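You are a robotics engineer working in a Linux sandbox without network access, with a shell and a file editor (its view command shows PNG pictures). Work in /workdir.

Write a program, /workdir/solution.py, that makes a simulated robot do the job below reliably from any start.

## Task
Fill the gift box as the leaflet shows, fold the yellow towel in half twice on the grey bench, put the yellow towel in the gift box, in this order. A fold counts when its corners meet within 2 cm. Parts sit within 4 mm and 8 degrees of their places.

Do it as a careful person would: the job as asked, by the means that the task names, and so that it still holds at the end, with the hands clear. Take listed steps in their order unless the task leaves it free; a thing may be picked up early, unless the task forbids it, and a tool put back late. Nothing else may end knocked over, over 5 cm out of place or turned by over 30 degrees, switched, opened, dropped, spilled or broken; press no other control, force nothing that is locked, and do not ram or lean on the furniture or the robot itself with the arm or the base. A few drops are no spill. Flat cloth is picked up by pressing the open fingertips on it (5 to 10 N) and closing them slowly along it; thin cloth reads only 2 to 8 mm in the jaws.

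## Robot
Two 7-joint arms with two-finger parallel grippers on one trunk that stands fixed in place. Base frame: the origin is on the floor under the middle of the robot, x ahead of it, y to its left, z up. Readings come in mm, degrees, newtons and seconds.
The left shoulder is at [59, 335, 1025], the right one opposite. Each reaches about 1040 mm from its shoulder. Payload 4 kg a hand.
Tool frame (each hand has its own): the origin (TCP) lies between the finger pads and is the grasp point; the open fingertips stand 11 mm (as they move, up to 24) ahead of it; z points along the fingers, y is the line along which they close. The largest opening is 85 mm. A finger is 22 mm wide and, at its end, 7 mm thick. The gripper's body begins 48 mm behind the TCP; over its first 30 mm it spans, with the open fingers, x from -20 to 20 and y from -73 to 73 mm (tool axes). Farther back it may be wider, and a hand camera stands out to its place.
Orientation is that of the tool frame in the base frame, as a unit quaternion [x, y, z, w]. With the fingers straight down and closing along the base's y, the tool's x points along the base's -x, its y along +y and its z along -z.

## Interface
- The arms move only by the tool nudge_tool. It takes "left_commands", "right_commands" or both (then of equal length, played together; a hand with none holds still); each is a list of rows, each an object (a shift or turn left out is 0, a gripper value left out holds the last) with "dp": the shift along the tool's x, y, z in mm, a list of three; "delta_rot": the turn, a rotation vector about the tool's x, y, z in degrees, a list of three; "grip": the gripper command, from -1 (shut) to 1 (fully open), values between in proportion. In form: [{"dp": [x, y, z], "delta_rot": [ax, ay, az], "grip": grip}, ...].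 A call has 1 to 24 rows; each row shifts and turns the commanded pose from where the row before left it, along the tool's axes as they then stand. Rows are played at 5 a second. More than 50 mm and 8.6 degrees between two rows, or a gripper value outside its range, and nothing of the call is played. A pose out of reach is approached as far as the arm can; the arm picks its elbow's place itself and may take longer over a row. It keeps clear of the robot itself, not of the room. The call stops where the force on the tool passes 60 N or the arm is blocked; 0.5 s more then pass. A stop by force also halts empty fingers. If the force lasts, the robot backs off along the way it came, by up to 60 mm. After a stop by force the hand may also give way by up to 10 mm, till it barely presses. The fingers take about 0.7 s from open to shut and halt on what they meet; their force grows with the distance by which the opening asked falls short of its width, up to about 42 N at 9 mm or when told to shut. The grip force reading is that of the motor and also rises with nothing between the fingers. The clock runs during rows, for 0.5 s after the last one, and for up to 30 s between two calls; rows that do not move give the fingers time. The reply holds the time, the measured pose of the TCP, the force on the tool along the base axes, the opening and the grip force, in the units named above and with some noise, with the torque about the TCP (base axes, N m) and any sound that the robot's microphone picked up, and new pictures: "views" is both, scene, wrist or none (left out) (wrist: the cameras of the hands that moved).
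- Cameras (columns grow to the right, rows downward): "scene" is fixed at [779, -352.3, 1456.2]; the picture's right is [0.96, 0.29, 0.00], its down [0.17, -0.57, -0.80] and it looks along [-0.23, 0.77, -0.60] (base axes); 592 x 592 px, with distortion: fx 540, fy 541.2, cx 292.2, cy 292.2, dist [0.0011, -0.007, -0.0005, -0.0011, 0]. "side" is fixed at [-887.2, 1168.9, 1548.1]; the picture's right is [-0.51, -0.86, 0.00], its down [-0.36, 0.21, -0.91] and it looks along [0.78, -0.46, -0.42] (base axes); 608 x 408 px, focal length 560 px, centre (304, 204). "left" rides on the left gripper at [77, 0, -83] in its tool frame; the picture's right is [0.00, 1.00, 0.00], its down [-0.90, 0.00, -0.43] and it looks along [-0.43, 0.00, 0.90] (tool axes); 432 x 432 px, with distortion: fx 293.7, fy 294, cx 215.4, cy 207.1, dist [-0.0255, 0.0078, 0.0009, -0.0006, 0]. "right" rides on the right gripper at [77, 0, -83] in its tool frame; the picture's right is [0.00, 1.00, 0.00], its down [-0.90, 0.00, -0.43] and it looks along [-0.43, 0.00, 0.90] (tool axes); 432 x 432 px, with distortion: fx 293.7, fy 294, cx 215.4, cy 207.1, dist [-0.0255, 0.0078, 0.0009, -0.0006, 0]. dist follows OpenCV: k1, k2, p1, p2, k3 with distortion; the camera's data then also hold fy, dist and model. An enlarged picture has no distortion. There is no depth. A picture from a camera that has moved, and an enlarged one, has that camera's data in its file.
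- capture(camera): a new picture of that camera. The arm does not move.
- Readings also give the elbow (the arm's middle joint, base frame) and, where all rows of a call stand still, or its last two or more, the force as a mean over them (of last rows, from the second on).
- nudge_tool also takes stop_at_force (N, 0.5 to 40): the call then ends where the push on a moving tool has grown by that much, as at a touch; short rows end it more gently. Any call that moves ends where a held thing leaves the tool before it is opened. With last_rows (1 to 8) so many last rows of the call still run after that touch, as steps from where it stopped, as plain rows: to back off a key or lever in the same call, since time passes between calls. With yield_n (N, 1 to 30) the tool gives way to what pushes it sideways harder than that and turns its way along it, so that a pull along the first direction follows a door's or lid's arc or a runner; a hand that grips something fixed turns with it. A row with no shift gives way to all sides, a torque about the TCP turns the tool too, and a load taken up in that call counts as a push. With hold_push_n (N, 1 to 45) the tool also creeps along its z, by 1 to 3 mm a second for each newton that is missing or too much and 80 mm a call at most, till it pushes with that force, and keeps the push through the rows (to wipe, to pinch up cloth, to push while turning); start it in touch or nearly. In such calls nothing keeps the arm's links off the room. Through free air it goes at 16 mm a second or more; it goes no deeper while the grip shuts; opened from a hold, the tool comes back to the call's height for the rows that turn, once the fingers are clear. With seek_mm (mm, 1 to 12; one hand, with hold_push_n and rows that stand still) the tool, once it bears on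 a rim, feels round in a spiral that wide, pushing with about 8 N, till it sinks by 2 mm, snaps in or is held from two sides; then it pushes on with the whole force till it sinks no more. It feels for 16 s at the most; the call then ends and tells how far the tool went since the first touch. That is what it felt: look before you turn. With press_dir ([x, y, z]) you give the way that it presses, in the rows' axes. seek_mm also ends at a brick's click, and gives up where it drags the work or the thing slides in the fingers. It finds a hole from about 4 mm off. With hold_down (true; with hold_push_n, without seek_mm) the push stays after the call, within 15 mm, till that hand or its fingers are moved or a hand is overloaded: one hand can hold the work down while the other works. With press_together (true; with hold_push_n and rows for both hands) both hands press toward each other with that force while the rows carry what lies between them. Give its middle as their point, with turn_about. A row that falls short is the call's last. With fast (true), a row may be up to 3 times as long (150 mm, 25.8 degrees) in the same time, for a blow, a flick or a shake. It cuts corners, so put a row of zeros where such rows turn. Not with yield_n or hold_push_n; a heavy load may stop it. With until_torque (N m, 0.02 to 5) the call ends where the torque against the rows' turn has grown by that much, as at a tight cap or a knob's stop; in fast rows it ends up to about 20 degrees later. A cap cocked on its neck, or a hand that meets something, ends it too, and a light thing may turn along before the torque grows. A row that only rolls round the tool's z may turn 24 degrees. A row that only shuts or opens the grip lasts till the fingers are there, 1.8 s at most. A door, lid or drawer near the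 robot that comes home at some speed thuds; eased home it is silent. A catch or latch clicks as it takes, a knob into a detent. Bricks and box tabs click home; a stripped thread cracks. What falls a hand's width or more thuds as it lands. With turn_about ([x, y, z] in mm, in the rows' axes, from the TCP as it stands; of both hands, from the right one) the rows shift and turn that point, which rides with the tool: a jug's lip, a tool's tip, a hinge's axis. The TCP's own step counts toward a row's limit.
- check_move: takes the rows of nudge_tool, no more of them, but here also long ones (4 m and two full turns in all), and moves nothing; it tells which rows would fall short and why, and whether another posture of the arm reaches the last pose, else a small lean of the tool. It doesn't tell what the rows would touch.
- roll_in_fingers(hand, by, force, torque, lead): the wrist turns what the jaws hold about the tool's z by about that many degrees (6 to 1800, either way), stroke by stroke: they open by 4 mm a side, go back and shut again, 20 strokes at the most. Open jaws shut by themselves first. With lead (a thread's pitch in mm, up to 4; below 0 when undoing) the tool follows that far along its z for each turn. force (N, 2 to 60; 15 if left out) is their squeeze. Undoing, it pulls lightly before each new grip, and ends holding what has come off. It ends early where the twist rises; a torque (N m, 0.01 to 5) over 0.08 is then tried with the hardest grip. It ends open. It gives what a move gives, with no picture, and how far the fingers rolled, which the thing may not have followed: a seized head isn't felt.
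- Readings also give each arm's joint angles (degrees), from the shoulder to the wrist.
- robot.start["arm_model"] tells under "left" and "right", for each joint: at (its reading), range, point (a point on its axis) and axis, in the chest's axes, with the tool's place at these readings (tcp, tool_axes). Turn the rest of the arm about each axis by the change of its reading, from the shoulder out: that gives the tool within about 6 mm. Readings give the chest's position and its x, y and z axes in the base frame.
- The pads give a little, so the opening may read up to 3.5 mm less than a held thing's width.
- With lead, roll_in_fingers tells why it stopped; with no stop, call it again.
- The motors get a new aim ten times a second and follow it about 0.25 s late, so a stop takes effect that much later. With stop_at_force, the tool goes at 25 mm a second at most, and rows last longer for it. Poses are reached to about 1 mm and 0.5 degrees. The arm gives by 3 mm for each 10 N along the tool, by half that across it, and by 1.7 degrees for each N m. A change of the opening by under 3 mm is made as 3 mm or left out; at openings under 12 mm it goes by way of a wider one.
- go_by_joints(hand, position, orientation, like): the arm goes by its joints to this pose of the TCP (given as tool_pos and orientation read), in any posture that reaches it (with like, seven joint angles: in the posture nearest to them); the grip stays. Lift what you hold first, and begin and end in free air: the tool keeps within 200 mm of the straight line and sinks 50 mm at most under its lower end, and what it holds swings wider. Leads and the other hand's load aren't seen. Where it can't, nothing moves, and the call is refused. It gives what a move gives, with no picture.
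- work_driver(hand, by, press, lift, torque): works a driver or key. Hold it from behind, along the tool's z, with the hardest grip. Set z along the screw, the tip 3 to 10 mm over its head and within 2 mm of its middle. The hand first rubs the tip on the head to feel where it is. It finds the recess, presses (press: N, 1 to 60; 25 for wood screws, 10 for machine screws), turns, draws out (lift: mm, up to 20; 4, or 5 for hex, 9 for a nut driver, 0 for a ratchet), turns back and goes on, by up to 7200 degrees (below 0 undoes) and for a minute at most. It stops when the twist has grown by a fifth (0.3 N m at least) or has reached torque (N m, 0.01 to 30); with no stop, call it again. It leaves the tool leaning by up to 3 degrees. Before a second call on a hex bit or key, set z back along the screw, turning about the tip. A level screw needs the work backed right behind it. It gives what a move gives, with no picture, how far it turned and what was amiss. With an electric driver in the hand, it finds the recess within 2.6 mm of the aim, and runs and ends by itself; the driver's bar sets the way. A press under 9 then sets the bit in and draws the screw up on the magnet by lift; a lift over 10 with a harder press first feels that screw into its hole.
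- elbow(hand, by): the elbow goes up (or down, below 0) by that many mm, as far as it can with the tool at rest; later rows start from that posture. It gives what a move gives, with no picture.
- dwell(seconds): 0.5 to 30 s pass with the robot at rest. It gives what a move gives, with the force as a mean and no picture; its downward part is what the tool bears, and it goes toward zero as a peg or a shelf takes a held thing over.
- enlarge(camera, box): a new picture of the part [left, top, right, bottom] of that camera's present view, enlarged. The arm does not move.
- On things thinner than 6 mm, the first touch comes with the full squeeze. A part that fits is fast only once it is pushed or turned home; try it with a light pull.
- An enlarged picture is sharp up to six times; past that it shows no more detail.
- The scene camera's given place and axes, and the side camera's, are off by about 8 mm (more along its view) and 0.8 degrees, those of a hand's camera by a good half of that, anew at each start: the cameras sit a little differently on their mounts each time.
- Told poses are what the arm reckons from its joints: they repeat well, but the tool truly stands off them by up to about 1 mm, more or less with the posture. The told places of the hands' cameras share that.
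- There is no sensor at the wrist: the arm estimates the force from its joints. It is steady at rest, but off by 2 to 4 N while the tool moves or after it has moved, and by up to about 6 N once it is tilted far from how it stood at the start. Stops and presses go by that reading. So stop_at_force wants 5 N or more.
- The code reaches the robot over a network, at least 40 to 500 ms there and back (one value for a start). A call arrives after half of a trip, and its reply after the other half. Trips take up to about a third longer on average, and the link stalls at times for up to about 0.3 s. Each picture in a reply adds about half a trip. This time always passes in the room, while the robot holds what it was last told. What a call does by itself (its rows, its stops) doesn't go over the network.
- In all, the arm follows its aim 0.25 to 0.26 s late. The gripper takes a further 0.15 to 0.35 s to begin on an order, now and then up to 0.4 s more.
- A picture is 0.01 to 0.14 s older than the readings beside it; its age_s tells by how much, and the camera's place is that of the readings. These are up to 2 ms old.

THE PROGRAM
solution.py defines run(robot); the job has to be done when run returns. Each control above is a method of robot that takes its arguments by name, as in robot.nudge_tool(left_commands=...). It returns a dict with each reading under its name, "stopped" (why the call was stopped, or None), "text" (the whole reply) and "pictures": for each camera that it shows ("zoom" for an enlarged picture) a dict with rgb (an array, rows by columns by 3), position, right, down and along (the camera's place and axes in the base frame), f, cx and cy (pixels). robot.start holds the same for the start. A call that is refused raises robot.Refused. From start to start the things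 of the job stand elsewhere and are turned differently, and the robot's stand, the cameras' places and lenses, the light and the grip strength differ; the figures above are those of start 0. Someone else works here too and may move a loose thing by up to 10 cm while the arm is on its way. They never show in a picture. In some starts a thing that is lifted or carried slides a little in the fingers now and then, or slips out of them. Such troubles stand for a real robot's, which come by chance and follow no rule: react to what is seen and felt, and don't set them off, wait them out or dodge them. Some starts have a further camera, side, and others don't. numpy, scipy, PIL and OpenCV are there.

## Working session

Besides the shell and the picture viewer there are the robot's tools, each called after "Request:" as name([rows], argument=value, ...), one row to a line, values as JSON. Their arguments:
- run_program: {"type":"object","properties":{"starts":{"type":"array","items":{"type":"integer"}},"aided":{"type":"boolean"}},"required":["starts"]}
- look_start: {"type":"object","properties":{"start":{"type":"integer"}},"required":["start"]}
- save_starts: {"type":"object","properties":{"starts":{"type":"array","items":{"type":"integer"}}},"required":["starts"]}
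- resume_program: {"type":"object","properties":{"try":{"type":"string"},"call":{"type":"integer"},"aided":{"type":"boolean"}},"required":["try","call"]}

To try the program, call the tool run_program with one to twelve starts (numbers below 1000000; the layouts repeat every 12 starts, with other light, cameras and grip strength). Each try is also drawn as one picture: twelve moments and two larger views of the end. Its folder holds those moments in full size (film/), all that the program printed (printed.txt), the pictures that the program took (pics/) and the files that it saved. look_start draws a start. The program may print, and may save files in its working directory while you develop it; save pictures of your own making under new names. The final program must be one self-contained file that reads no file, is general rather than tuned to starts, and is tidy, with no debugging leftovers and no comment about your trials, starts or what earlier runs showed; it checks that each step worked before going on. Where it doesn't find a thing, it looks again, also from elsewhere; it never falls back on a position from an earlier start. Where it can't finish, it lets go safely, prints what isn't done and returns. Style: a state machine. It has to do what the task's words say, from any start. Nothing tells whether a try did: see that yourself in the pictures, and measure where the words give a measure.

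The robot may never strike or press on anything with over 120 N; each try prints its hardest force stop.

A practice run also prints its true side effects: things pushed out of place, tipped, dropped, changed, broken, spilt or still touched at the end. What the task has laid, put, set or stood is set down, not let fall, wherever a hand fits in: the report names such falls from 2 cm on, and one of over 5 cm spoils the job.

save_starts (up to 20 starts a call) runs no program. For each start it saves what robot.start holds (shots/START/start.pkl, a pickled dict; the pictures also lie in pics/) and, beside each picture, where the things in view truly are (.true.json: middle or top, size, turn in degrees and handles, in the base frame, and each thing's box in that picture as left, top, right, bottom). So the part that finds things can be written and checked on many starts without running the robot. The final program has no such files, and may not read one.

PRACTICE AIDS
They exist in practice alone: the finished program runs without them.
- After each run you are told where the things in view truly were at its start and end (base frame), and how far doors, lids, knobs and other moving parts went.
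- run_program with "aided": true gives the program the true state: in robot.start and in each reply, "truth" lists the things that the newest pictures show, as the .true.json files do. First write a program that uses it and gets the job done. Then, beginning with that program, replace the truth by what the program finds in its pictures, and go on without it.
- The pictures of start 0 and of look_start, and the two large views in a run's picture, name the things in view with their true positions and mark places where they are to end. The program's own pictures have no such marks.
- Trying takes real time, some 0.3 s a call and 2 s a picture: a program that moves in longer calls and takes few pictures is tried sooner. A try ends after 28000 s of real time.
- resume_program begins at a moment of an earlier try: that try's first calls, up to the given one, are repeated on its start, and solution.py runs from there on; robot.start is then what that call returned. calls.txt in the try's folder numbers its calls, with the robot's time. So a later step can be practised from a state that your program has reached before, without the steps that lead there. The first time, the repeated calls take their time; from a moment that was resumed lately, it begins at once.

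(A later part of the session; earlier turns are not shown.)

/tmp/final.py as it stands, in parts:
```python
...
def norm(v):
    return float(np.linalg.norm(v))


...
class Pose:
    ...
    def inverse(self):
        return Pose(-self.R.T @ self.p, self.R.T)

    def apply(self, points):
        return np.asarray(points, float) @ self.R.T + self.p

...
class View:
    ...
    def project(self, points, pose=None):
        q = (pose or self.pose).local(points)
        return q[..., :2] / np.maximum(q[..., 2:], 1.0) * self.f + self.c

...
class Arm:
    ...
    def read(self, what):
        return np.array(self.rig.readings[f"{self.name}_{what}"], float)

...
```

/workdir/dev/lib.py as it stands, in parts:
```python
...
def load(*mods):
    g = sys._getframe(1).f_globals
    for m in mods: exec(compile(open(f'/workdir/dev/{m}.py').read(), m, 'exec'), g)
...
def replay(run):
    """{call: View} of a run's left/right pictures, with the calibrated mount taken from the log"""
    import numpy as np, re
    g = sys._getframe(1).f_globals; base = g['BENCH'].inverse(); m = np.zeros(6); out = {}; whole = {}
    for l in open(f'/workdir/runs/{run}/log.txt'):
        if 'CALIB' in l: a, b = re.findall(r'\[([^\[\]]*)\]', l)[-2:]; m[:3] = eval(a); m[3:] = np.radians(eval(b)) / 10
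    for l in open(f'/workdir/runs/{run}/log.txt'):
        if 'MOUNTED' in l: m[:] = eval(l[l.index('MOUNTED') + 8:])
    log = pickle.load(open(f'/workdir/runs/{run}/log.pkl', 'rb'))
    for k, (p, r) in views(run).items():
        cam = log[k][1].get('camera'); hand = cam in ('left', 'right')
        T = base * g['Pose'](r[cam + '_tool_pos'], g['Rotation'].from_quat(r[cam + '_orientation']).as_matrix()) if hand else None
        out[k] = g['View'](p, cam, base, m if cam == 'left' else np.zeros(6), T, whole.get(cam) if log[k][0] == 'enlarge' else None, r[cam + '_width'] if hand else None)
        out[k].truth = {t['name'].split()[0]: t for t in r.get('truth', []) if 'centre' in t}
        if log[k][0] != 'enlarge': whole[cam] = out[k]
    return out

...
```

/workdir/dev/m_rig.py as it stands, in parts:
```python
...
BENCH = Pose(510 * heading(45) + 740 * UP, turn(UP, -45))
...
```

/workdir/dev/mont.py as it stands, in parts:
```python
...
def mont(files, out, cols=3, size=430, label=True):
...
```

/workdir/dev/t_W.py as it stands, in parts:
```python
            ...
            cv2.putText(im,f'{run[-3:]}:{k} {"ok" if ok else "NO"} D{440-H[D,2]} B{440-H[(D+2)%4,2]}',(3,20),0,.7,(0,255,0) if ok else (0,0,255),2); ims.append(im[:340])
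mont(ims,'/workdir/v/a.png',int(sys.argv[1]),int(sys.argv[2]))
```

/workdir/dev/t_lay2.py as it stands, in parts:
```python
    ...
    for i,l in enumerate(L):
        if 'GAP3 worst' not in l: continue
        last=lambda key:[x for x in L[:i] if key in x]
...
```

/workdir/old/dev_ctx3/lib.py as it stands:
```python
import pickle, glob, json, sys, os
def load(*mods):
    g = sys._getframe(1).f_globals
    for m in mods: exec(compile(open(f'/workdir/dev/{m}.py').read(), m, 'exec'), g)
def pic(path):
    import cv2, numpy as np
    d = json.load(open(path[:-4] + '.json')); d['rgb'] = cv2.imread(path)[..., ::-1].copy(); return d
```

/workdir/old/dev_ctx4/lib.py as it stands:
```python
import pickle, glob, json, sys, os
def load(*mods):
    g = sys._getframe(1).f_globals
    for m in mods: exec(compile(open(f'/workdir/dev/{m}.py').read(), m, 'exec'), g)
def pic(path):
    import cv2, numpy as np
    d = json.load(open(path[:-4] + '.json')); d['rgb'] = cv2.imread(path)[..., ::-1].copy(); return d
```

```bash
cd /workdir/dev; cat t_f2.py t_f3.py t_once.py t_fold.py; cat d_rec.py d_exp.py | head -120
```

```text
import pickle,re,glob,sys,numpy as np
for d in sorted(glob.glob('/workdir/runs/'+sys.argv[1])):
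    L=open(d+'/log.txt').read().split('\n')
    def rel(l):
        C=np.array(eval(l[l.index('[[',l.index('worst') if 'worst' in l else 0):].split(']]')[0]+']]')); return C
    for i,l in enumerate(L):
        if 'GAP2 worst' in l:
            e=[x for x in L[:i] if 'EDGES' in x][-1]; e=np.array(eval(e[e.rindex('[['):])); C=rel(l); arcs=[x.split()[3:5] for x in L[:i] if '] ARC' in x][-4:]
            lf=list(np.argsort(e[:,0])[:2]); rt=list(np.argsort(e[:,0])[2:]); o=np.argsort(C[:,2]); LL,UL=[j for j in o if j in lf]; UR,LR=[j for j in o if j in rt]
            def show(C,R=np.eye(2)): return 'LL%s UR%s LR%s'%tuple(str(((C[j]-C[UL])[:2]@R).round().astype(int).tolist()).replace(' ','') for j in (LL,UR,LR))
            s=f"{d[-3:]} L{arcs[-1][0]} R{'/'.join(a[1] for a in arcs)} {show(C)} {l.split()[4]}"
            for m in L[i+1:]:
                if 'GAP1' in m: break
                if '] STACK' in m: s+=f" | edge w{m.split()[3]} {show(rel(m))}"
                if 'GAP3' in m: s+=f" | box {show(np.array(eval(m[m.rindex('[['):])))} {m.split()[4]}"
            print(s)
import pickle,re,glob,sys,numpy as np
from lib import *
load('m_geo','m_kin','m_rig'); base=BENCH.inverse()
I=lambda x:str(np.round(x).astype(int).tolist()).replace(' ','')
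for d in sorted(glob.glob('/workdir/runs/'+sys.argv[1])):
    L=open(d+'/log.txt').read().split('\n'); log=pickle.load(open(d+'/log.pkl','rb'))
    CC=lambda l:np.array(eval(l[l.rindex('[['):]))
    for i,l in enumerate(L):
        if 'GAP2 worst' in l:
            j=max(k for k in range(i) if 'EDGES' in L[k]); e=CC(L[j]); C=CC(l)
            lf=list(np.argsort(e[:,0])[:2]); rt=list(np.argsort(e[:,0])[2:]); o=np.argsort(C[:,2]); LL,UL=[k for k in o if k in lf]; UR,LR=[k for k in o if k in rt]
            low=[x for x in L[j:i] if ' LOW ' in x][0]; k=int(low[1:].split()[0]); took=[x for x in L[j:i] if ' TOOK ' in x][0]; kt=int(took[1:].split()[0])
            g=np.array(eval(low[low.index('] [',low.index('LOW'))+2:].split('] ')[0]+']')); lo=CC(low); t=CC(took)
            r=log[kt][2]; P=base*Pose(r['right_tool_pos'],Rotation.from_quat(r['right_orientation']).as_matrix()); 
            print(d[-12:-9],d[-3:],f"w{log[k][2]['right_width']}",'x0',e[UL,0],'took UR',I(t[UR]-P.apply([0,0,24])),'LR',I(t[LR]-P.apply([0,0,24])),'| low g',I(g-[*e[UL,:2],0]),'UL',I(lo[UL]-e[UL])[:-1].split(',')[0][1:],'UR',I(lo[UR]-g),'LR',I(lo[LR]-g),'| end UL',(C[UL]-e[UL])[0],'UR',(C[UR]-lo[UR])[0],'LR',(C[LR]-lo[LR])[0],'=',(C[UR]-C[UL])[0])
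from t_fold import *
I=lambda x:str(np.round(x).astype(int).tolist()).replace(' ','')
import re,glob
for pat in sys.argv[1:]:
  for d in sorted(glob.glob('/workdir/runs/'+pat)):
    L=open(d+'/log.txt').read().split('\n')
    for i,l in enumerate(L):
        if 'GAP1' in l:
            t=C([x for x in L[:i] if ' TOOK ' in x][-1]); up=list(np.argsort(t[:,1])[:2]); up.sort(key=lambda i:t[i,0]); low=[{0:1,1:0,2:3,3:2}[i] for i in up]; g=C(l)
            ob=[x for x in L[i:] if 'OBLONG' in x]
            print(d[-12:-9],d[-3:],'gap',I((g[up]-g[low])[:,:2]),ob and re.findall(r'\[[^\[\]]*\]',ob[0])[-2:], [x.split()[3] for x in L[i:] if 'STATE' in x][1:2])
import glob,re,sys,numpy as np
def C(l): return np.array(eval(l[l.rindex('[['):l.rindex(']]')+2]),float)
def folds(pat):
    for d in sorted(glob.glob(f'/workdir/runs/{pat}')):
        L=[l for l in open(d+'/log.txt').read().split('\n') if '  . ' not in l and '  ! ' not in l]
        F=None
        for l in L:
            w=l.split()
            if len(w)<3: continue
            if w[2]=='NEAR' and 'None' not in l:
                if F and 'GAP1' in F: yield F
                F={'run':d[-11:].strip('/'),'call':w[0][1:],'near':l}
            elif F is not None: F.setdefault(w[2],[]).append(l)
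        if F and 'GAP1' in F: yield F
if __name__=='__main__':
  for F in folds(sys.argv[1]):
    try: c=C(F['GAP1'][0])
    except Exception: continue
    t=C(F['TOOK'][0]); up=list(np.argsort(t[:,1])[:2]); up.sort(key=lambda i:t[i,0]); low=[{0:1,1:0,2:3,3:2}[i] for i in up]
    h=C(F['HEM'][0]); lo=F['LOW'][0]; g=[np.array(eval(x)) for x in re.findall(r'\[-?\d[^\[\]]*\]',lo[lo.index('LOW'):])[:2]]; cl=C(lo)
    I=lambda x:str(np.round(x).astype(int).tolist()).replace(' ','')
    s=f"{F['run']}@{F['call']} hem0y{I(h[low,1])} low-grasp L{I((cl[up[0]]-g[0])[:2])} R{I((cl[up[1]]-g[1])[:2])} grasp-lowerC L{I((g[0]-cl[low[0]])[:2])} R{I((g[1]-cl[low[1]])[:2])} gap1 L{I((c[up[0]]-c[low[0]])[:2])} R{I((c[up[1]]-c[low[1]])[:2])}"
    if 'GAP2' in F:
        c2=C(F['GAP2'][0]); s+=f" g2 {F['GAP2'][0].split()[4]} "+I((c2[[up[0],up[1],low[1]]]-c2[low[0]])[:,:2])
    if 'GAP3' in F: s+=' g3 '+F['GAP3'][0].split()[4]
    print(s)


import pickle, time as _time, traceback
class TimeUp(BaseException): pass
class Recorder:
    def __init__(s, robot):
        s._r, s.start, s.Refused, s.log, s.n = robot, robot.start, robot.Refused, [], 0
        s.log.append(('start', {}, s.strip(robot.start))); s.t0 = _time.time()
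        s.f = open('log.txt', 'w'); s.clock = 0
    def strip(s, r):
        r = dict(r); r['pictures'] = {k: {a: b for a, b in p.items() if a != 'rgb'} for k, p in r.get('pictures', {}).items()}
        return r
    def note(s, *a):
        s.f.write(f'[{s.n} {s.clock:.1f}] ' + ' '.join(str(np.round(x, 1).tolist()) if isinstance(x, (np.ndarray, float)) else str(x) for x in a) + '\n'); s.f.flush()
    def __getattr__(s, name):
        def f(**kw):
            t = _time.time()
            if t - s.t0 > globals().get('REAL_LIMIT', 1300): raise TimeUp()
            try: r = getattr(s._r, name)(**kw)
            except s.Refused as e:
                s.note('REFUSED', name, str(e)[:300]); raise
            s.n += 1; s.clock = r.get('clock', s.clock)
            s.log.append((name, kw, s.strip(r)))
            hands = [h for h in ('left', 'right') if h + '_commands' in kw or kw.get('hand') == h]
            msg = ' '.join(f"{h[0]}{r[h+'_tool_pos']} w{r[h+'_width']} F{r[h+'_force']} J{[round(a) for a in r[h+'_joint angles']]}" for h in hands if h + '_tool_pos' in r)
            opt = {k: v for k, v in kw.items() if not k.endswith('commands') and k not in ('position', 'orientation', 'like', 'hand')}
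            s.note('  .', name[:5], opt or '', msg, r['stopped'] or '', r.get('sound', '') or '', f'({_time.time()-t:.0f}s)')
            odd = [l for l in r['text'].split('\n') if not l.startswith(('clock', 'left_', 'right_', 'chest', 'taken')) and 'joints allow' not in l and 'stops so far' not in l and 'times; it' not in l and l != r['stopped']]
            if odd: s.note('  !', odd)
            return r
        return f
    def save(s):
        s.note('real', _time.time() - s.t0)
        pickle.dump(s.log, open('log.pkl', 'wb'))
note = None
def run(robot, _run=run):
    global note
    rec = Recorder(robot); note = rec.note
    try: _run(rec)
    except TimeUp: print('time up')
    except Exception:
        rec.note(traceback.format_exc()); print(traceback.format_exc()[-80:])
    finally: rec.save()

def truth(rig, name, key='centre'):
    for t in rig.readings.get('truth', []):
        if t['name'] == name and key in t: return t
def corners(rig):
    t = truth(rig, 'yellow towel')
    return None if t is None or 'own_corners' not in t else rig.base.apply(t['own_corners'])
def near_corner(rig, p):
    C = corners(rig)
    if C is None: return None
    i = int(np.argmin(np.linalg.norm(C - p, axis=1))); return f'c{i}{(C[i] - p).round().astype(int).tolist()}'
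def true_rect(rig, t):
    P = rig.base * Pose(t.get('centre', t.get('top')), turn(UP, t['yaw']))
    return P.apply([[a * t['size'][0] / 2, b * t['size'][1] / 2, 0] for a, b in ((-1, -1), (1, -1), (1, 1), (-1, 1))])
def true_bounds(rig):
    c = true_rect(rig, truth(rig, 'gift box')); e = np.vstack([np.linspace(c[i], c[i - 1], 60) for i in range(4)]); b = e[e[:, 1] < 270, 0].min(); k = truth(rig, 'keepsake board')
    k = true_rect(rig, k)[:, 0].max() if k else b - 410
    return k, b
def true_error(rig, part, pose):
    for t in rig.readings.get('truth', []):
        if t['name'].startswith(part.colour) and 'centre' in t:
            return f"err{(pose.p - rig.base.apply(t['centre'])).round(1).tolist()} tilt {angle_between(pose.R[:, 2], UP):.1f}/{t['tilt']}".replace(', ', ',')
def cs(rig):
    C = corners(rig)
    return '' if C is None else str(np.round(C).astype(int).tolist()).replace(' ', '')
def gaps(rig, folds):
    C = corners(rig)
    if C is None: return ''
    pairs = ((0, 1), (3, 2)) + (((0, 3), (1, 2), (0, 2), (1, 3)) if folds == 2 else ())
    return f"worst {max(norm((C[i] - C[j])[:2]) for i, j in pairs):.0f} {cs(rig)}"
def coin(*options):
    import os
    return options[os.urandom(1)[0] % len(options)]
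```

```bash
cd /workdir/dev; for r in 049 051 052; do python3 t_f2.py "${r}_*"; echo; done; python3 t_once.py '049_*' '051_*' '052_*'; python3 t_f3.py '052_*'; python3 t_f3.py '049_*'; grep -h 'real' /workdir/runs/05[12]_*/log.txt | tr '\n' ' '
```

```text
120 L7.7 R5.3/4.3/4.3/4.3 LL[10,-1] UR[-3,-3] LR[6,2] 14 | edge w9.1 LL[15,0] UR[-6,0] LR[3,7] | box LL[17,-18] UR[-4,2] LR[6,4] 29
121 L7.6 R5.0/5.0/5.0/5.0 LL[8,-4] UR[-19,-4] LR[-3,-4] 27 | edge w9.2 LL[11,-3] UR[-16,-6] LR[0,5] | box LL[11,-11] UR[-18,2] LR[-5,-1] 32
122 L8.0 R6.5/6.5/6.5/6.5 LL[9,-3] UR[-17,-8] LR[-7,-8] 27 | edge w9.5 LL[10,-1] UR[-19,-7] LR[-10,-1] | box LL[14,-17] UR[-18,-5] LR[-10,-6] 34
124 L7.2 R6.8/6.8/6.8/6.8 LL[9,-8] UR[-6,-6] LR[0,-8] 15 | edge w9.2 LL[9,-7] UR[-8,0] LR[2,0] | box LL[12,-16] UR[-3,-3] LR[5,-9] 21
126 L7.2 R6.0/6.0/6.0/6.0 LL[8,-4] UR[-19,-5] LR[-6,-6] 27 | edge w8.7 LL[10,-3] UR[-17,-7] LR[-3,1] | box LL[8,-8] UR[-19,0] LR[-6,-5] 28
128 L6.5 R6.5/6.5/6.5/6.5 LL[7,-1] UR[-18,-9] LR[-5,-2] 26 | edge w8.7 LL[10,0] UR[-18,-7] LR[2,8] | box LL[7,-2] UR[-19,-4] LR[-6,0] 26
129 L7.3 R6.7/6.7/6.7/6.7 LL[12,-5] UR[1,-12] LR[5,-10] 13 | edge w9.2 LL[12,-4] UR[0,-10] LR[4,-2] | box LL[12,-10] UR[-1,-9] LR[3,-10] 16
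130 L5.9 R6.3/6.3/6.3/6.3 LL[11,-6] UR[2,-13] LR[4,-6] 13 | edge w9.2 LL[12,-5] UR[0,-9] LR[7,3] | box LL[13,-11] UR[5,-12] LR[11,-7] 17
131 L6.8 R5.9/5.9/5.9/5.9 LL[10,-3] UR[-4,-5] LR[1,-5] 14 | edge w9.2 LL[13,-2] UR[-6,-1] LR[2,8] | box LL[12,-5] UR[-3,-1] LR[3,-6] 15

132 L7.5 R6.7 LL[9,5] UR[21,-12] LR[32,-12] 34 | edge w10.4 LL[6,4] UR[23,-12] LR[33,-5] | box LL[38,-6] UR[13,-8] LR[24,-7] 38
134 L6.0 R5.3 LL[9,2] UR[-4,-11] LR[11,2] 20 | edge w9.1 LL[11,1] UR[-4,-10] LR[8,9] | box LL[10,-5] UR[-3,-8] LR[10,-4] 14
135 L6.9 R6.3 LL[10,-1] UR[6,-16] LR[8,-2] 17 | edge w9.6 LL[12,-1] UR[5,-13] LR[10,2] | box LL[11,-5] UR[11,-14] LR[13,-8] 17
137 L7.1 R6.1 LL[-7,-15] UR[-5,-23] LR[-5,3] 26 | edge w9.2 LL[-9,-14] UR[-7,-16] LR[-4,7] | box LL[-10,-10] UR[-9,-16] LR[-7,4] 20
140 L5.1 R5.1 LL[11,4] UR[8,-7] LR[18,6] 19 | edge w9.9 LL[11,3] UR[6,0] LR[20,17] | box LL[12,2] UR[8,-5] LR[19,1] 20
143 L7.2 R6.7 LL[14,-1] UR[2,-8] LR[5,3] 14 | edge w9.9 LL[16,2] UR[-1,-8] LR[3,7] | box LL[13,-2] UR[-1,-5] LR[2,1] 14

049 108 gap [[-14,8],[-15,3]] ['[289.1, 209.5]', '[294.9, 213.3]'] ['fold_twice']
049 109 gap [[-4,-2],[-9,-4]] ['[280.4, 208.2]', '[287.8, 212.2]'] ['fold_twice']
049 110 gap [[-5,-3],[-10,-10]] ['[282.1, 209.8]', '[289.6, 216.3]'] ['fold_twice']
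049 111 gap [[-11,4],[-12,2]] ['[285.6, 209.2]', '[291.1, 212.0]'] ['fold_twice']
049 112 gap [[-7,-3],[-10,-5]] ['[282.8, 208.8]', '[290.1, 212.8]'] ['fold_twice']
049 113 gap [[-6,-6],[-9,-4]] ['[282.8, 207.8]', '[288.9, 213.5]'] ['fold_twice']
049 115 gap [[-7,5],[-13,4]] ['[284.3, 209.6]', '[290.0, 212.3]'] ['fold_twice']
049 116 gap [[-1,-12],[-13,-13]] ['[279.7, 209.6]', '[286.7, 215.3]'] ['fold_twice']
049 117 gap [[-8,1],[-12,-1]] ['[283.2, 208.9]', '[291.0, 212.2]'] ['fold_twice']
049 118 gap [[-9,4],[-13,1]] ['[284.4, 208.3]', '[293.5, 211.1]'] ['fold_twice']
049 119 gap [[-8,2],[-12,0]] ['[284.2, 208.2]', '[289.3, 211.7]'] ['fold_twice']
051 120 gap [[-10,1],[-15,-5]] ['[286.3, 208.2]', '[292.5, 214.5]'] ['fold_twice']
051 121 gap [[-8,5],[-13,0]] ['[284.3, 208.6]', '[293.9, 211.2]'] ['fold_twice']
051 122 gap [[-9,7],[-11,0]] ['[285.4, 208.5]', '[293.7, 212.3]'] ['fold_twice']
051 124 gap [[-9,8],[-17,6]] ['[286.0, 209.9]', '[292.5, 211.8]'] ['fold_twice']
051 126 gap [[-8,4],[-9,0]] ['[284.3, 208.6]', '[292.6, 211.4]'] ['fold_twice']
051 128 gap [[-7,1],[-12,-5]] ['[284.7, 208.0]', '[291.7, 212.8]'] ['fold_twice']
051 129 gap [[-12,6],[-14,-2]] ['[287.0, 207.7]', '[294.8, 212.2]'] ['fold_twice']
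051 130 gap [[-10,5],[-17,-7]] ['[285.9, 208.1]', '[293.2, 212.6]'] ['fold_twice']
051 131 gap [[-10,2],[-13,-1]] ['[284.6, 207.0]', '[289.9, 210.7]'] ['fold_twice']
052 132 gap [[-8,-5],[-10,-2]] ['[279.2, 207.8]', '[288.3, 213.8]'] ['fold_twice']
052 133 gap [[-9,-15],[-14,-26]] ['[285.2, 215.4]', '[290.3, 221.5]'] ['take_ends']
052 134 gap [[-9,-9],[-17,-20]] ['[288.1, 213.8]', '[292.9, 220.9]'] ['take_ends']
052 134 gap [[-8,-1],[-9,-12]] ['[284.4, 210.0]', '[289.5, 216.3]'] ['fold_twice']
052 135 gap [[-11,-1],[-15,-10]] ['[286.6, 208.6]', '[291.0, 213.3]'] ['fold_twice']
052 137 gap [[-7,-15],[-19,-21]] ['[287.2, 212.2]', '[292.4, 216.9]'] ['fold_twice']
052 139 gap [[-10,-9],[-17,-18]] ['[286.9, 213.2]', '[291.2, 218.2]'] ['take_ends']
052 140 gap [[-11,-4],[-14,-2]] ['[285.3, 207.3]', '[291.7, 211.3]'] ['fold_twice']
052 142 gap [[-11,-15],[-16,-26]] ['[284.4, 216.6]', '[289.9, 222.8]'] ['take_ends']
052 143 gap [[-13,-1],[-18,-12]] ['[288.9, 208.0]', '[297.1, 213.7]'] ['fold_twice']
052 132 w6.7 x0 -145 took UR [2,-22,20] LR [3,-19,-3] | low g [32,9,29] UL -24 UR [8,-12,23] LR [3,-9,-1] | end UL -27 UR -46 LR -30 = 21
052 134 w5.3 x0 -149 took UR [3,-22,21] LR [1,-7,-5] | low g [38,7,31] UL -13 UR [7,-14,23] LR [0,3,-1] | end UL -18 UR -67 LR -45 = -4
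052 135 w6.3 x0 -156 took UR [-3,-26,11] LR [2,-13,-4] | low g [39,8,30] UL -6 UR [1,-19,10] LR [2,-3,-2] | end UL -7 UR -41 LR -40 = 6
052 137 w6.1 x0 -127 took UR [8,-27,6] LR [4,-3,-2] | low g [30,-4,32] UL -2 UR [9,-18,7] LR [2,8,2] | end UL -2 UR -46 LR -39 = -5
052 140 w5.1 x0 -141 took UR [0,-23,10] LR [4,-13,-2] | low g [34,10,30] UL -18 UR [3,-14,12] LR [2,-3,1] | end UL -23 UR -52 LR -41 = 8
052 143 w6.7 x0 -128 took UR [2,-25,8] LR [3,-12,-4] | low g [37,13,28] UL -1 UR [5,-15,11] LR [2,-2,0] | end UL -13 UR -53 LR -47 = 2
049 108 w4.3 x0 -136 took UR [5,-19,6] LR [6,-19,0] | low g [40,6,29] UL -1 UR [5,-9,10] LR [5,-9,3] | end UL 0 UR -28 LR -18 = 17
049 109 w6.4 x0 -40 took UR [4,-22,22] LR [5,-19,0] | low g [37,13,29] UL -5 UR [7,-12,23] LR [4,-9,2] | end UL -5 UR -57 LR -41 = -8
049 110 w5.9 x0 -161 took UR [4,-18,23] LR [2,-12,-3] | low g [37,5,27] UL -16 UR [8,-10,26] LR [2,-1,0] | end UL -17 UR -63 LR -39 = -1
049 111 w6.9 x0 -148 took UR [2,-22,13] LR [7,-21,-4] | low g [39,9,27] UL -5 UR [4,-11,16] LR [4,-10,-2] | end UL -6 UR -47 LR -36 = 2
049 112 w6.4 x0 -204 took UR [4,-23,20] LR [4,-19,-1] | low g [37,6,28] UL -12 UR [12,-10,23] LR [4,-8,1] | end UL -26 UR -75 LR -52 = 0
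049 113 w6.6 x0 -116 took UR [2,-25,19] LR [4,-20,-1] | low g [36,10,28] UL -11 UR [5,-13,22] LR [3,-10,1] | end UL -18 UR -58 LR -43 = 1
049 115 w6.7 x0 -91 took UR [0,-24,15] LR [9,-22,-3] | low g [37,7,27] UL -4 UR [3,-11,17] LR [8,-10,-4] | end UL -14 UR -55 LR -47 = -1
049 116 w4.8 x0 -147 took UR [4,-25,19] LR [2,-9,-4] | low g [32,12,26] UL -13 UR [8,-18,20] LR [2,1,-1] | end UL -16 UR -54 LR -33 = 2
049 117 w6.8 x0 -137 took UR [1,-22,12] LR [4,-20,-5] | low g [36,8,29] UL -2 UR [4,-10,15] LR [3,-9,-3] | end UL -4 UR -55 LR -39 = -11
049 118 w4.1 x0 -69 took UR [0,-21,11] LR [5,-20,2] | low g [37,6,29] UL -2 UR [4,-12,12] LR [4,-10,3] | end UL -2 UR -36 LR -17 = 7
049 119 w6.0 x0 -120 took UR [1,-24,12] LR [8,-21,-6] | low g [40,9,32] UL -5 UR [4,-15,12] LR [6,-9,-6] | end UL -11 UR -56 LR -43 = -1
[456 771.1] real 1813.5 [456 694.2] real 1678.5 [442 878.8] real 1825.6 [631 1134.9] real 3301.3 [549 837.1] real 1859.2 [568 1174.4] real 3318.2 [450 664.6] real 1625.4 [622 1117.4] real 3301.5 [443 729.6] real 1742.7 [447 829.8] real 1903.5 [438 644.7] real 1608.1 [408 698.3] real 1692.3 [247 548.2] real 1801.0 [239 518.8] real 1801.4 [270 544.2] real 1801.0 [282 479.6] real 1440.4 [235 498.5] real 1807.1 [287 568.7] real 1807.0 [244 496.7] real 1801.2 [262 508.7] real 1804.8 [315 529.2] real 1627.9 [230 513.9] real 1801.6 [222 558.3] real 1819.9 [237 418.0] real 1267.5 Traceback (most recent call last):
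  File "/workdir/dev/t_f2.py", line 11, in <module>
    s=f"{d[-3:]} L{arcs[-1][0]} R{'/'.join(a[1] for a in arcs)} {show(C)} {l.split()[4]}"
                   ~~~~^^^^
IndexError: list index out of range
```

```bash
cd /workdir/dev; cat > t_st2.py <<'E'
from lib import *
import re
load('m_geo','m_kin','m_rig','d_exp','m_col','m_out','m_box','m_part','m_hand'); from mont import mont
ims=[]; base=BENCH.inverse(); which=sys.argv[1]
for run in sys.argv[4:]:
    L=open(f'/workdir/runs/{run}/log.txt').read().split('\n'); log=pickle.load(open(f'/workdir/runs/{run}/log.pkl','rb')); V=None
    for i,l in enumerate(L):
        if ('GAP2 worst' if which!='box' else 'GAP3 worst') in l:
            obs=[x for x in L[i:] if 'OBLONG' in x]
            if not obs: continue
            o=obs[1 if which=='edge' and len(obs)>1 else 0]; k=int(o[1:].split()[0]); V=V or replay(run); kk=max(j for j in V if j<=k); v=V[kk]
            t=[t for t in log[kk][2]['truth'] if t['name']=='yellow towel'][0]; C=base.apply(t['own_corners'])
            c=v.project(C).mean(axis=0); s=6; W=60
            M=np.array([[s,0,-s*(c[0]-W/2+0.5)+s/2],[0,s,-s*(c[1]-W/2+.5)+s/2]]); im=cv2.warpAffine(v.rgb[...,::-1].copy(),M,(W*s,W*s),flags=cv2.INTER_CUBIC)
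            for j,q in zip(np.argsort(np.argsort(C[:,2])),v.project(C)): q=(M@[*q,1]).astype(int); cv2.circle(im,tuple(q.tolist()),4,[(255,0,0),(255,255,0),(0,255,0),(0,0,255)][j],-1)
            worst=max(norm((C[a]-C[b])[:2]) for a in range(4) for b in range(4)); sz=re.findall(r'\[[^\[\]]*\]',o)[-2:]
            cv2.putText(im,f'{run[1:3]}_{run[-3:]}:{kk} {worst:.0f}',(3,22),0,.8,(0,255,0) if worst<20 else (0,0,255),2); cv2.putText(im,' '.join(sz).replace(' ',''),(3,350),0,.7,(255,255,255),2); ims.append(im)
mont(ims,'/workdir/v/a.png',int(sys.argv[2]),int(sys.argv[3]))
E
python3 t_st2.py bench 7 250 $(cd /workdir/runs; ls -d 049_* 051_* 052_*); sed -i 's/L{arcs\[-1\]\[0\]} //' t_f2.py; python3 t_f2.py '049_*'
```

```text
108 R LL[14,-7] UR[17,-4] LR[27,-3] 28 | edge w8.4 LL[15,-13] UR[16,-6] LR[26,-8] | box LL[13,-17] UR[20,-8] LR[26,-10] 28
109 R LL[3,3] UR[-8,-1] LR[5,3] 14 | edge w9.2 LL[7,1] UR[-10,4] LR[7,14] | box LL[4,0] UR[-8,5] LR[6,4] 14
110 R LL[6,3] UR[-1,-5] LR[17,3] 20 | edge w9.2 LL[11,4] UR[-2,-3] LR[14,13] | box LL[11,-6] UR[-1,-2] LR[14,7] 17
111 R LL[11,-4] UR[2,-2] LR[13,-4] 13 | edge w8.9 LL[14,-5] UR[3,2] LR[15,2] | box LL[13,-15] UR[4,-1] LR[17,-9] 20
112 R LL[7,3] UR[0,-6] LR[15,-4] 15 | edge w8.8 LL[10,3] UR[-1,-2] LR[14,3] | box LL[14,-12] UR[2,-3] LR[17,-5] 18
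113 R LL[7,4] UR[1,-5] LR[14,-3] 14 | edge w9.8 LL[6,5] UR[-2,-2] LR[17,10] | box LL[6,-2] UR[1,-3] LR[14,-2] 14
115 R LL[7,-5] UR[-1,-11] LR[12,-13] 18
116 R LL[2,13] UR[2,-5] LR[17,11] 22 | edge w8.9 LL[0,14] UR[-4,-2] LR[13,24] | box LL[4,10] UR[0,-2] LR[13,11] 19
117 R LL[7,-1] UR[-11,-5] LR[4,-6] 19 | edge w9.5 LL[11,-2] UR[-10,-3] LR[6,-2] | box LL[8,-7] UR[-9,-4] LR[5,-8] 17
118 R LL[10,-4] UR[7,-4] LR[26,-1] 25
119 R LL[9,-1] UR[-1,-5] LR[14,-5] 14 | edge w9.2 LL[10,-2] UR[-3,-3] LR[12,5] | box LL[11,-7] UR[-2,-5] LR[12,-11] 16
```

View /workdir/v/a.png

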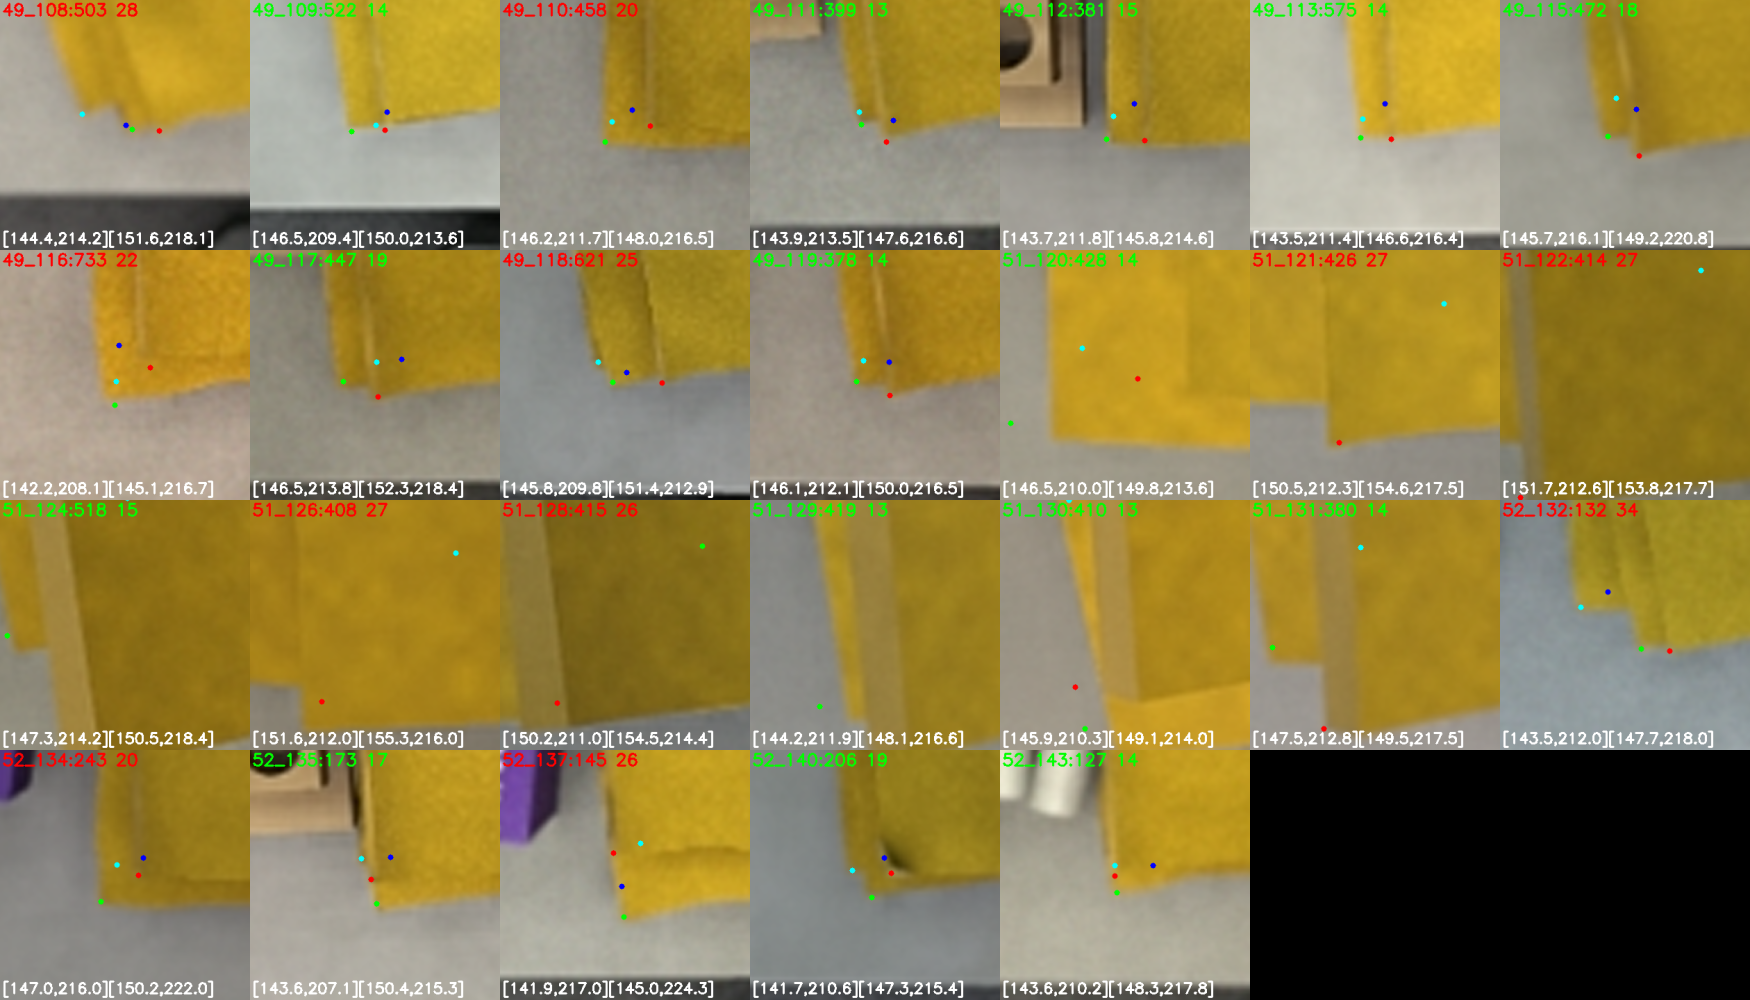

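```bash
cd /workdir/dev; ./lo 052_start132 118 156 200 | grep -v 'FINDBOX\|REACH\|reach' | head -30; ./lo 051_start121 420 450 150 | grep -v 'FINDBOX\|REACH\|reach'| head -20; grep -n 'enlar' /workdir/runs/051_start121/log.txt | tail -5 | cut -c1-150; cat t_v.py; cat lib.py; python3 - <<'E'
import re
for r in ('051_start123','051_start125','051_start127','051_start121'):
    L=[l for l in open(f'/workdir/runs/{r}/log.txt') if '  . ' in l]
    t=0;out=[];last=(0,0)
    for l in L:
        t+=int(re.search(r'\((\d+)s\)',l)[1]); c=float(l.split()[1][:-1])
        if t-last[0]>400: out.append(f'{t}:{(t-last[0])/(c-last[1]):.1f}'); last=(t,c)
    print(r,out)
E
```

```text
[120 253.9] OBLONG [-151.3,45.7,0] 0.9 [279.2,207.8] [288.3,213.8] 0.941
[120 253.9] EDGES [-151.7,40.5,0] [125.7,45.4,0] [129.4,256.4,0] [[126,49,5],[116,47,9],[-145,41,7],[-137,46,3]]
[126 267.9] PINCH left w 7.5 [96,233,4] lean 7.1 c0[1,-178,0] 40.8
[126 267.9] PINCH right w 8.1 [92,65,3] lean 21.3 c0[4,-9,1] 40.8
[126 267.9] TOOK [[96,56,4],[95,53,27],[-144,43,7],[-136,48,3]]
[127 271.9] ARC 7.5 6.7 [[-110,41,28],[-105,38,52],[-169,46,9],[-161,51,3]]
[127 271.9] LOW [-127,223,31] [-113,50,29] [[-110,41,28],[-105,38,52],[-169,46,9],[-161,51,3]]
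[129 277] GAP2 worst 34 [[-140,34,20],[-151,34,14],[-172,46,8],[-163,51,3]]
[132 283.3] OBLONG [-171.1,37,0] 0.6 [143.5,212] [147.7,218] 0.934
[140 298.2] OBLONG [7.2,-38.4,0] -0.3 [142.9,221.9] [153.5,229.1] 0.899
[143 302.8] BOX [339.7,194.3,0] 77.8
[147 316.5] STACK 10.4 worst 34 [[35,-26,44],[25,-33,40],[2,-21,25],[8,-17,13]]
[148 321.1]   ! ['heard: thud']
[148 321.1] LEG 9.9 [66,165,296] worst 44 [[33,171,333],[23,165,335],[3,146,316],[21,129,309]]
[149 325.4] LEG 9.9 [443,236,305] worst 44 [[450,262,344],[443,277,344],[433,302,327],[414,289,317]]
[150 329.8] LEG 9.9 [279,275,35] worst 53 [[267,306,69],[265,319,65],[269,342,40],[249,293,24]]
[152 334.2] GAP3 worst 38 [[251,317,37],[252,328,33],[263,339,7],[250,302,9]] [[-52,-112,33],[-63,-113,29],[-76,-105,3],[-38,-111,5]]
[155 340.8] BOX [339.6,194.1,0] 77.8
[155 340.8] INSIDE True [89.9,116.3]
[155 340.8] OBLONG [-72.5,-115.5,0] 5.5 [140,207.4] [145.9,211.3] 0.937
[420 623.7] ARC 7.6 5 [[-29,55,34],[-25,51,55],[-68,57,8],[-59,52,3]]
[420 623.7] LOW [-34,234,36] [-31,63,37] [[-29,55,34],[-25,51,55],[-68,57,8],[-59,52,3]]
[422 627.3] GAP2 worst 27 [[-70,52,24],[-86,52,10],[-67,56,6],[-59,52,3]]
[426 632.6] ZOOM2 [-86.5,49.6,0] -0.7 worst 27 [[-70,52,24],[-86,52,10],[-67,56,6],[-59,52,3]]
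[426 632.6] OBLONG [-86.5,49.6,0] -0.7 [150.5,212.3] [154.6,217.5] 0.949
[435 645.1] ZOOM2 [73.2,-37.3,0] 0.3 worst 26 [[89,-31,20],[75,-31,7],[93,-26,3],[101,-28,-3]]
[435 645.1] OBLONG [73.2,-37.3,0] 0.3 [150.6,217.4] [157.1,221.8] 0.935
[438 649.2] BOX [424.1,172.9,0] -1.3
[442 659.3] STACK 9.2 worst 27 [[94,-14,49],[78,-25,23],[94,-19,21],[105,-22,17]]
[443 663.8] LEG 9.2 [131,163,300] worst 36 [[100,180,331],[81,172,326],[98,159,320],[110,150,323]]
[444 667.6] LEG 9.2 [460,266,301] worst 36 [[423,266,331],[406,264,319],[424,255,313],[436,244,312]]
[445 671.6] LEG 9.2 [456,99,33] worst 31 [[421,93,67],[403,85,52],[421,83,47],[433,75,44]]
[447 675.8] GAP3 worst 32 [[414,71,26],[401,73,12],[419,71,10],[430,60,7]] [[-57,-103,22],[-70,-100,8],[-52,-102,6],[-41,-113,3]]
489:[307 411.6]   . enlar {'camera': 'left', 'box': [147, 70, 284, 207]}    (1s)
503:[317 425.4]   . enlar {'camera': 'left', 'box': [102, 132, 329, 359]}    (1s)
685:[426 632.6]   . enlar {'camera': 'left', 'box': [126, 176, 198, 248]}    (1s)
698:[435 645.1]   . enlar {'camera': 'left', 'box': [139, 234, 211, 306]}    (1s)
731:[453 690.5]   . enlar {'camera': 'left', 'box': [177, 170, 249, 242]}    (2s)
from lib import *
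load('m_geo','m_kin','m_rig','d_exp','m_col','m_out','m_box','m_part','m_hand'); from mont import mont
ims=[]
for a in sys.argv[3:]:
    run,ks=a.split(':'); V=replay(run)
    for k in ks.split(','):
        v=V[max(i for i in V if i<=int(k))]; im=v.rgb[...,::-1].copy(); cv2.putText(im,f'{run[-2:]}:{k}',(3,20),0,.7,(0,255,255),2); ims.append(im)
mont(ims,'/workdir/v/a.png',int(sys.argv[1]),int(sys.argv[2]))
import pickle, glob, json, sys, os
def load(*mods):
    g = sys._getframe(1).f_globals
    for m in mods: exec(compile(open(f'/workdir/dev/{m}.py').read(), m, 'exec'), g)
def pic(path):
    import cv2, numpy as np
    d = json.load(open(path[:-4] + '.json')); d['rgb'] = cv2.imread(path)[..., ::-1].copy(); return d
def views(run, cam=None):
    """(call number, picture dict, reply) of each captured picture of a run"""
    d = glob.glob(f'/workdir/runs/{run}')[0]; log = pickle.load(open(d + '/log.pkl', 'rb'))
    acc = {}
    for i, (n, k, r) in enumerate(log): acc = {**acc, **r}; log[i] = (n, k, acc)
    caps = [(i, c, r) for i, (n, k, r) in enumerate(log) if i for c in r['pictures']]
    fs = sorted(glob.glob(d + '/pics/*.png'), key=lambda f: int(os.path.basename(f).split('_')[0]))[-len(caps):]
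    return {i: (pic(f), r) for f, (i, c, r) in zip(fs, caps) if cam in (None, c)}
def wrist(V, k, m, cam='left'):
    g = sys._getframe(1).f_globals; base = g['BENCH'].inverse(); p, r = V[k]
    return g['View'](p, cam, base, m, base * g['Pose'](r[cam + '_tool_pos'], g['Rotation'].from_quat(r[cam + '_orientation']).as_matrix()))
def things(s):
    T = {}
    for f in sorted(glob.glob(f'/workdir/shots/{s}/pics/*.true.json')):
        for t in json.load(open(f))['things']:
            if 'centre' in t: T[t['name'].split()[0]] = t
    return T
def data30(s):
    """overview, calibration, survey views, zooms {name: [views]} of run 030"""
    import numpy as np
    g = sys._getframe(1).f_globals; base = g['BENCH'].inverse(); m = np.zeros(6)
    V = views(f'030_start{s}'); names = [l.split()[3] for l in open(f'/workdir/runs/030_start{s}/log.txt') if 'ZOOM' in l]; full, zooms = [], {}
    for k in sorted(V):
        p, r = V[k]; T = base * g['Pose'](r['left_tool_pos'], g['Rotation'].from_quat(r['left_orientation']).as_matrix())
        if p['f'] < 300: full.append(g['View'](p, 'left', base, m, T))
        else: zooms.setdefault(names.pop(0), []).append(g['View'](p, 'left', base, m, T, full[-1]))
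    return full[:2], full[2:7], full[7:], zooms
def replay(run):
    """{call: View} of a run's left/right pictures, with the calibrated mount taken from the log"""
    import numpy as np, re
    g = sys._getframe(1).f_globals; base = g['BENCH'].inverse(); m = np.zeros(6); out = {}; whole = {}
    for l in open(f'/workdir/runs/{run}/log.txt'):
        if 'CALIB' in l: a, b = re.findall(r'\[([^\[\]]*)\]', l)[-2:]; m[:3] = eval(a); m[3:] = np.radians(eval(b)) / 10
    for l in open(f'/workdir/runs/{run}/log.txt'):
        if 'MOUNTED' in l: m[:] = eval(l[l.index('MOUNTED') + 8:])
    log = pickle.load(open(f'/workdir/runs/{run}/log.pkl', 'rb'))
    for k, (p, r) in views(run).items():
        cam = log[k][1].get('camera'); hand = cam in ('left', 'right')
        T = base * g['Pose'](r[cam + '_tool_pos'], g['Rotation'].from_quat(r[cam + '_orientation']).as_matrix()) if hand else None
        out[k] = g['View'](p, cam, base, m if cam == 'left' else np.zeros(6), T, whole.get(cam) if log[k][0] == 'enlarge' else None, r[cam + '_width'] if hand else None)
        out[k].truth = {t['name'].split()[0]: t for t in r.get('truth', []) if 'centre' in t}
        if log[k][0] != 'enlarge': whole[cam] = out[k]
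    return out

def recal(V):
    """recalibrates the mount of a replay with the present box model"""
    g = sys._getframe(1).f_globals; base = g['BENCH'].inverse(); cal = [V[k] for k in sorted(V) if k <= 19][-5:]; t = cal[-1].truth['gift']
    return g['fit_box'](cal, g['Pose'](g['at_height'](base.apply(t['centre']), 0), g['turn'](g['UP'], t['yaw'] + 45.)), lambda v, b: v.inside(v.project(b.apply(g['EDGE_POINTS'])), 6) & ~g['sample'](g['behind_fingers'](v).astype('f'), v.project(b.apply(g['EDGE_POINTS']))[None])[0].astype(bool), True, (6., 3., 1.5, 1.))[0]
051_start123 ['405:1.5', '823:2.1', '1250:4.4', '1654:4.3', '2061:3.3', '2464:3.2', '2867:3.0']
051_start125 ['401:1.7', '806:1.6', '1207:4.1', '1608:4.0', '2015:3.8', '2424:3.6', '2840:2.8', '3255:3.8']
051_start127 ['403:1.6', '808:1.9', '1211:4.4', '1616:4.6', '2024:3.4', '2425:3.5', '2826:3.0', '3239:4.1']
051_start121 ['401:1.7', '803:1.7', '1213:3.9']
```

```bash
cd /workdir/dev; python3 t_v.py 4 430 052_start132:120,132,140,155 049_start108:503 049_start118:621 052_start137:145,168; cp /workdir/v/a.png /workdir/v/b.png; cat > t_z.py <<'E'
from lib import *
import re
load('m_geo','m_kin','m_rig','d_exp','m_col','m_out','m_box','m_part','m_hand'); from mont import mont
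ims=[]; base=BENCH.inverse()
for run in sys.argv[3:]:
    L=open(f'/workdir/runs/{run}/log.txt').read().split('\n'); log=pickle.load(open(f'/workdir/runs/{run}/log.pkl','rb')); V=None
    for i,l in enumerate(L):
        if '] ZOOM2' in l or '] ZOOM3' in l:
            kk=int(l[1:].split()[0]); V=V or replay(run); v=V[kk]; im=v.rgb[...,::-1].copy()
            C=np.array(eval(l[l.index('[['):l.index(']]')+2]),float)
            for j,q in zip(np.argsort(np.argsort(C[:,2])),v.project(C)): cv2.circle(im,tuple(q.astype(int).tolist()),4,[(255,0,0),(255,255,0),(0,255,0),(0,0,255)][j],-1)
            worst=max(norm((C[a]-C[b])[:2]) for a in range(4) for b in range(4))
            cv2.putText(im,f'{run[-3:]}:{kk} {worst:.0f}',(3,28),0,1,(0,255,0) if worst<20 else (0,0,255),2); ims.append(im)
mont(ims,'/workdir/v/a.png',int(sys.argv[1]),int(sys.argv[2]))
E
python3 t_z.py 6 280 $(cd /workdir/runs; ls -d 051_*)
```

```text
(no output)
```

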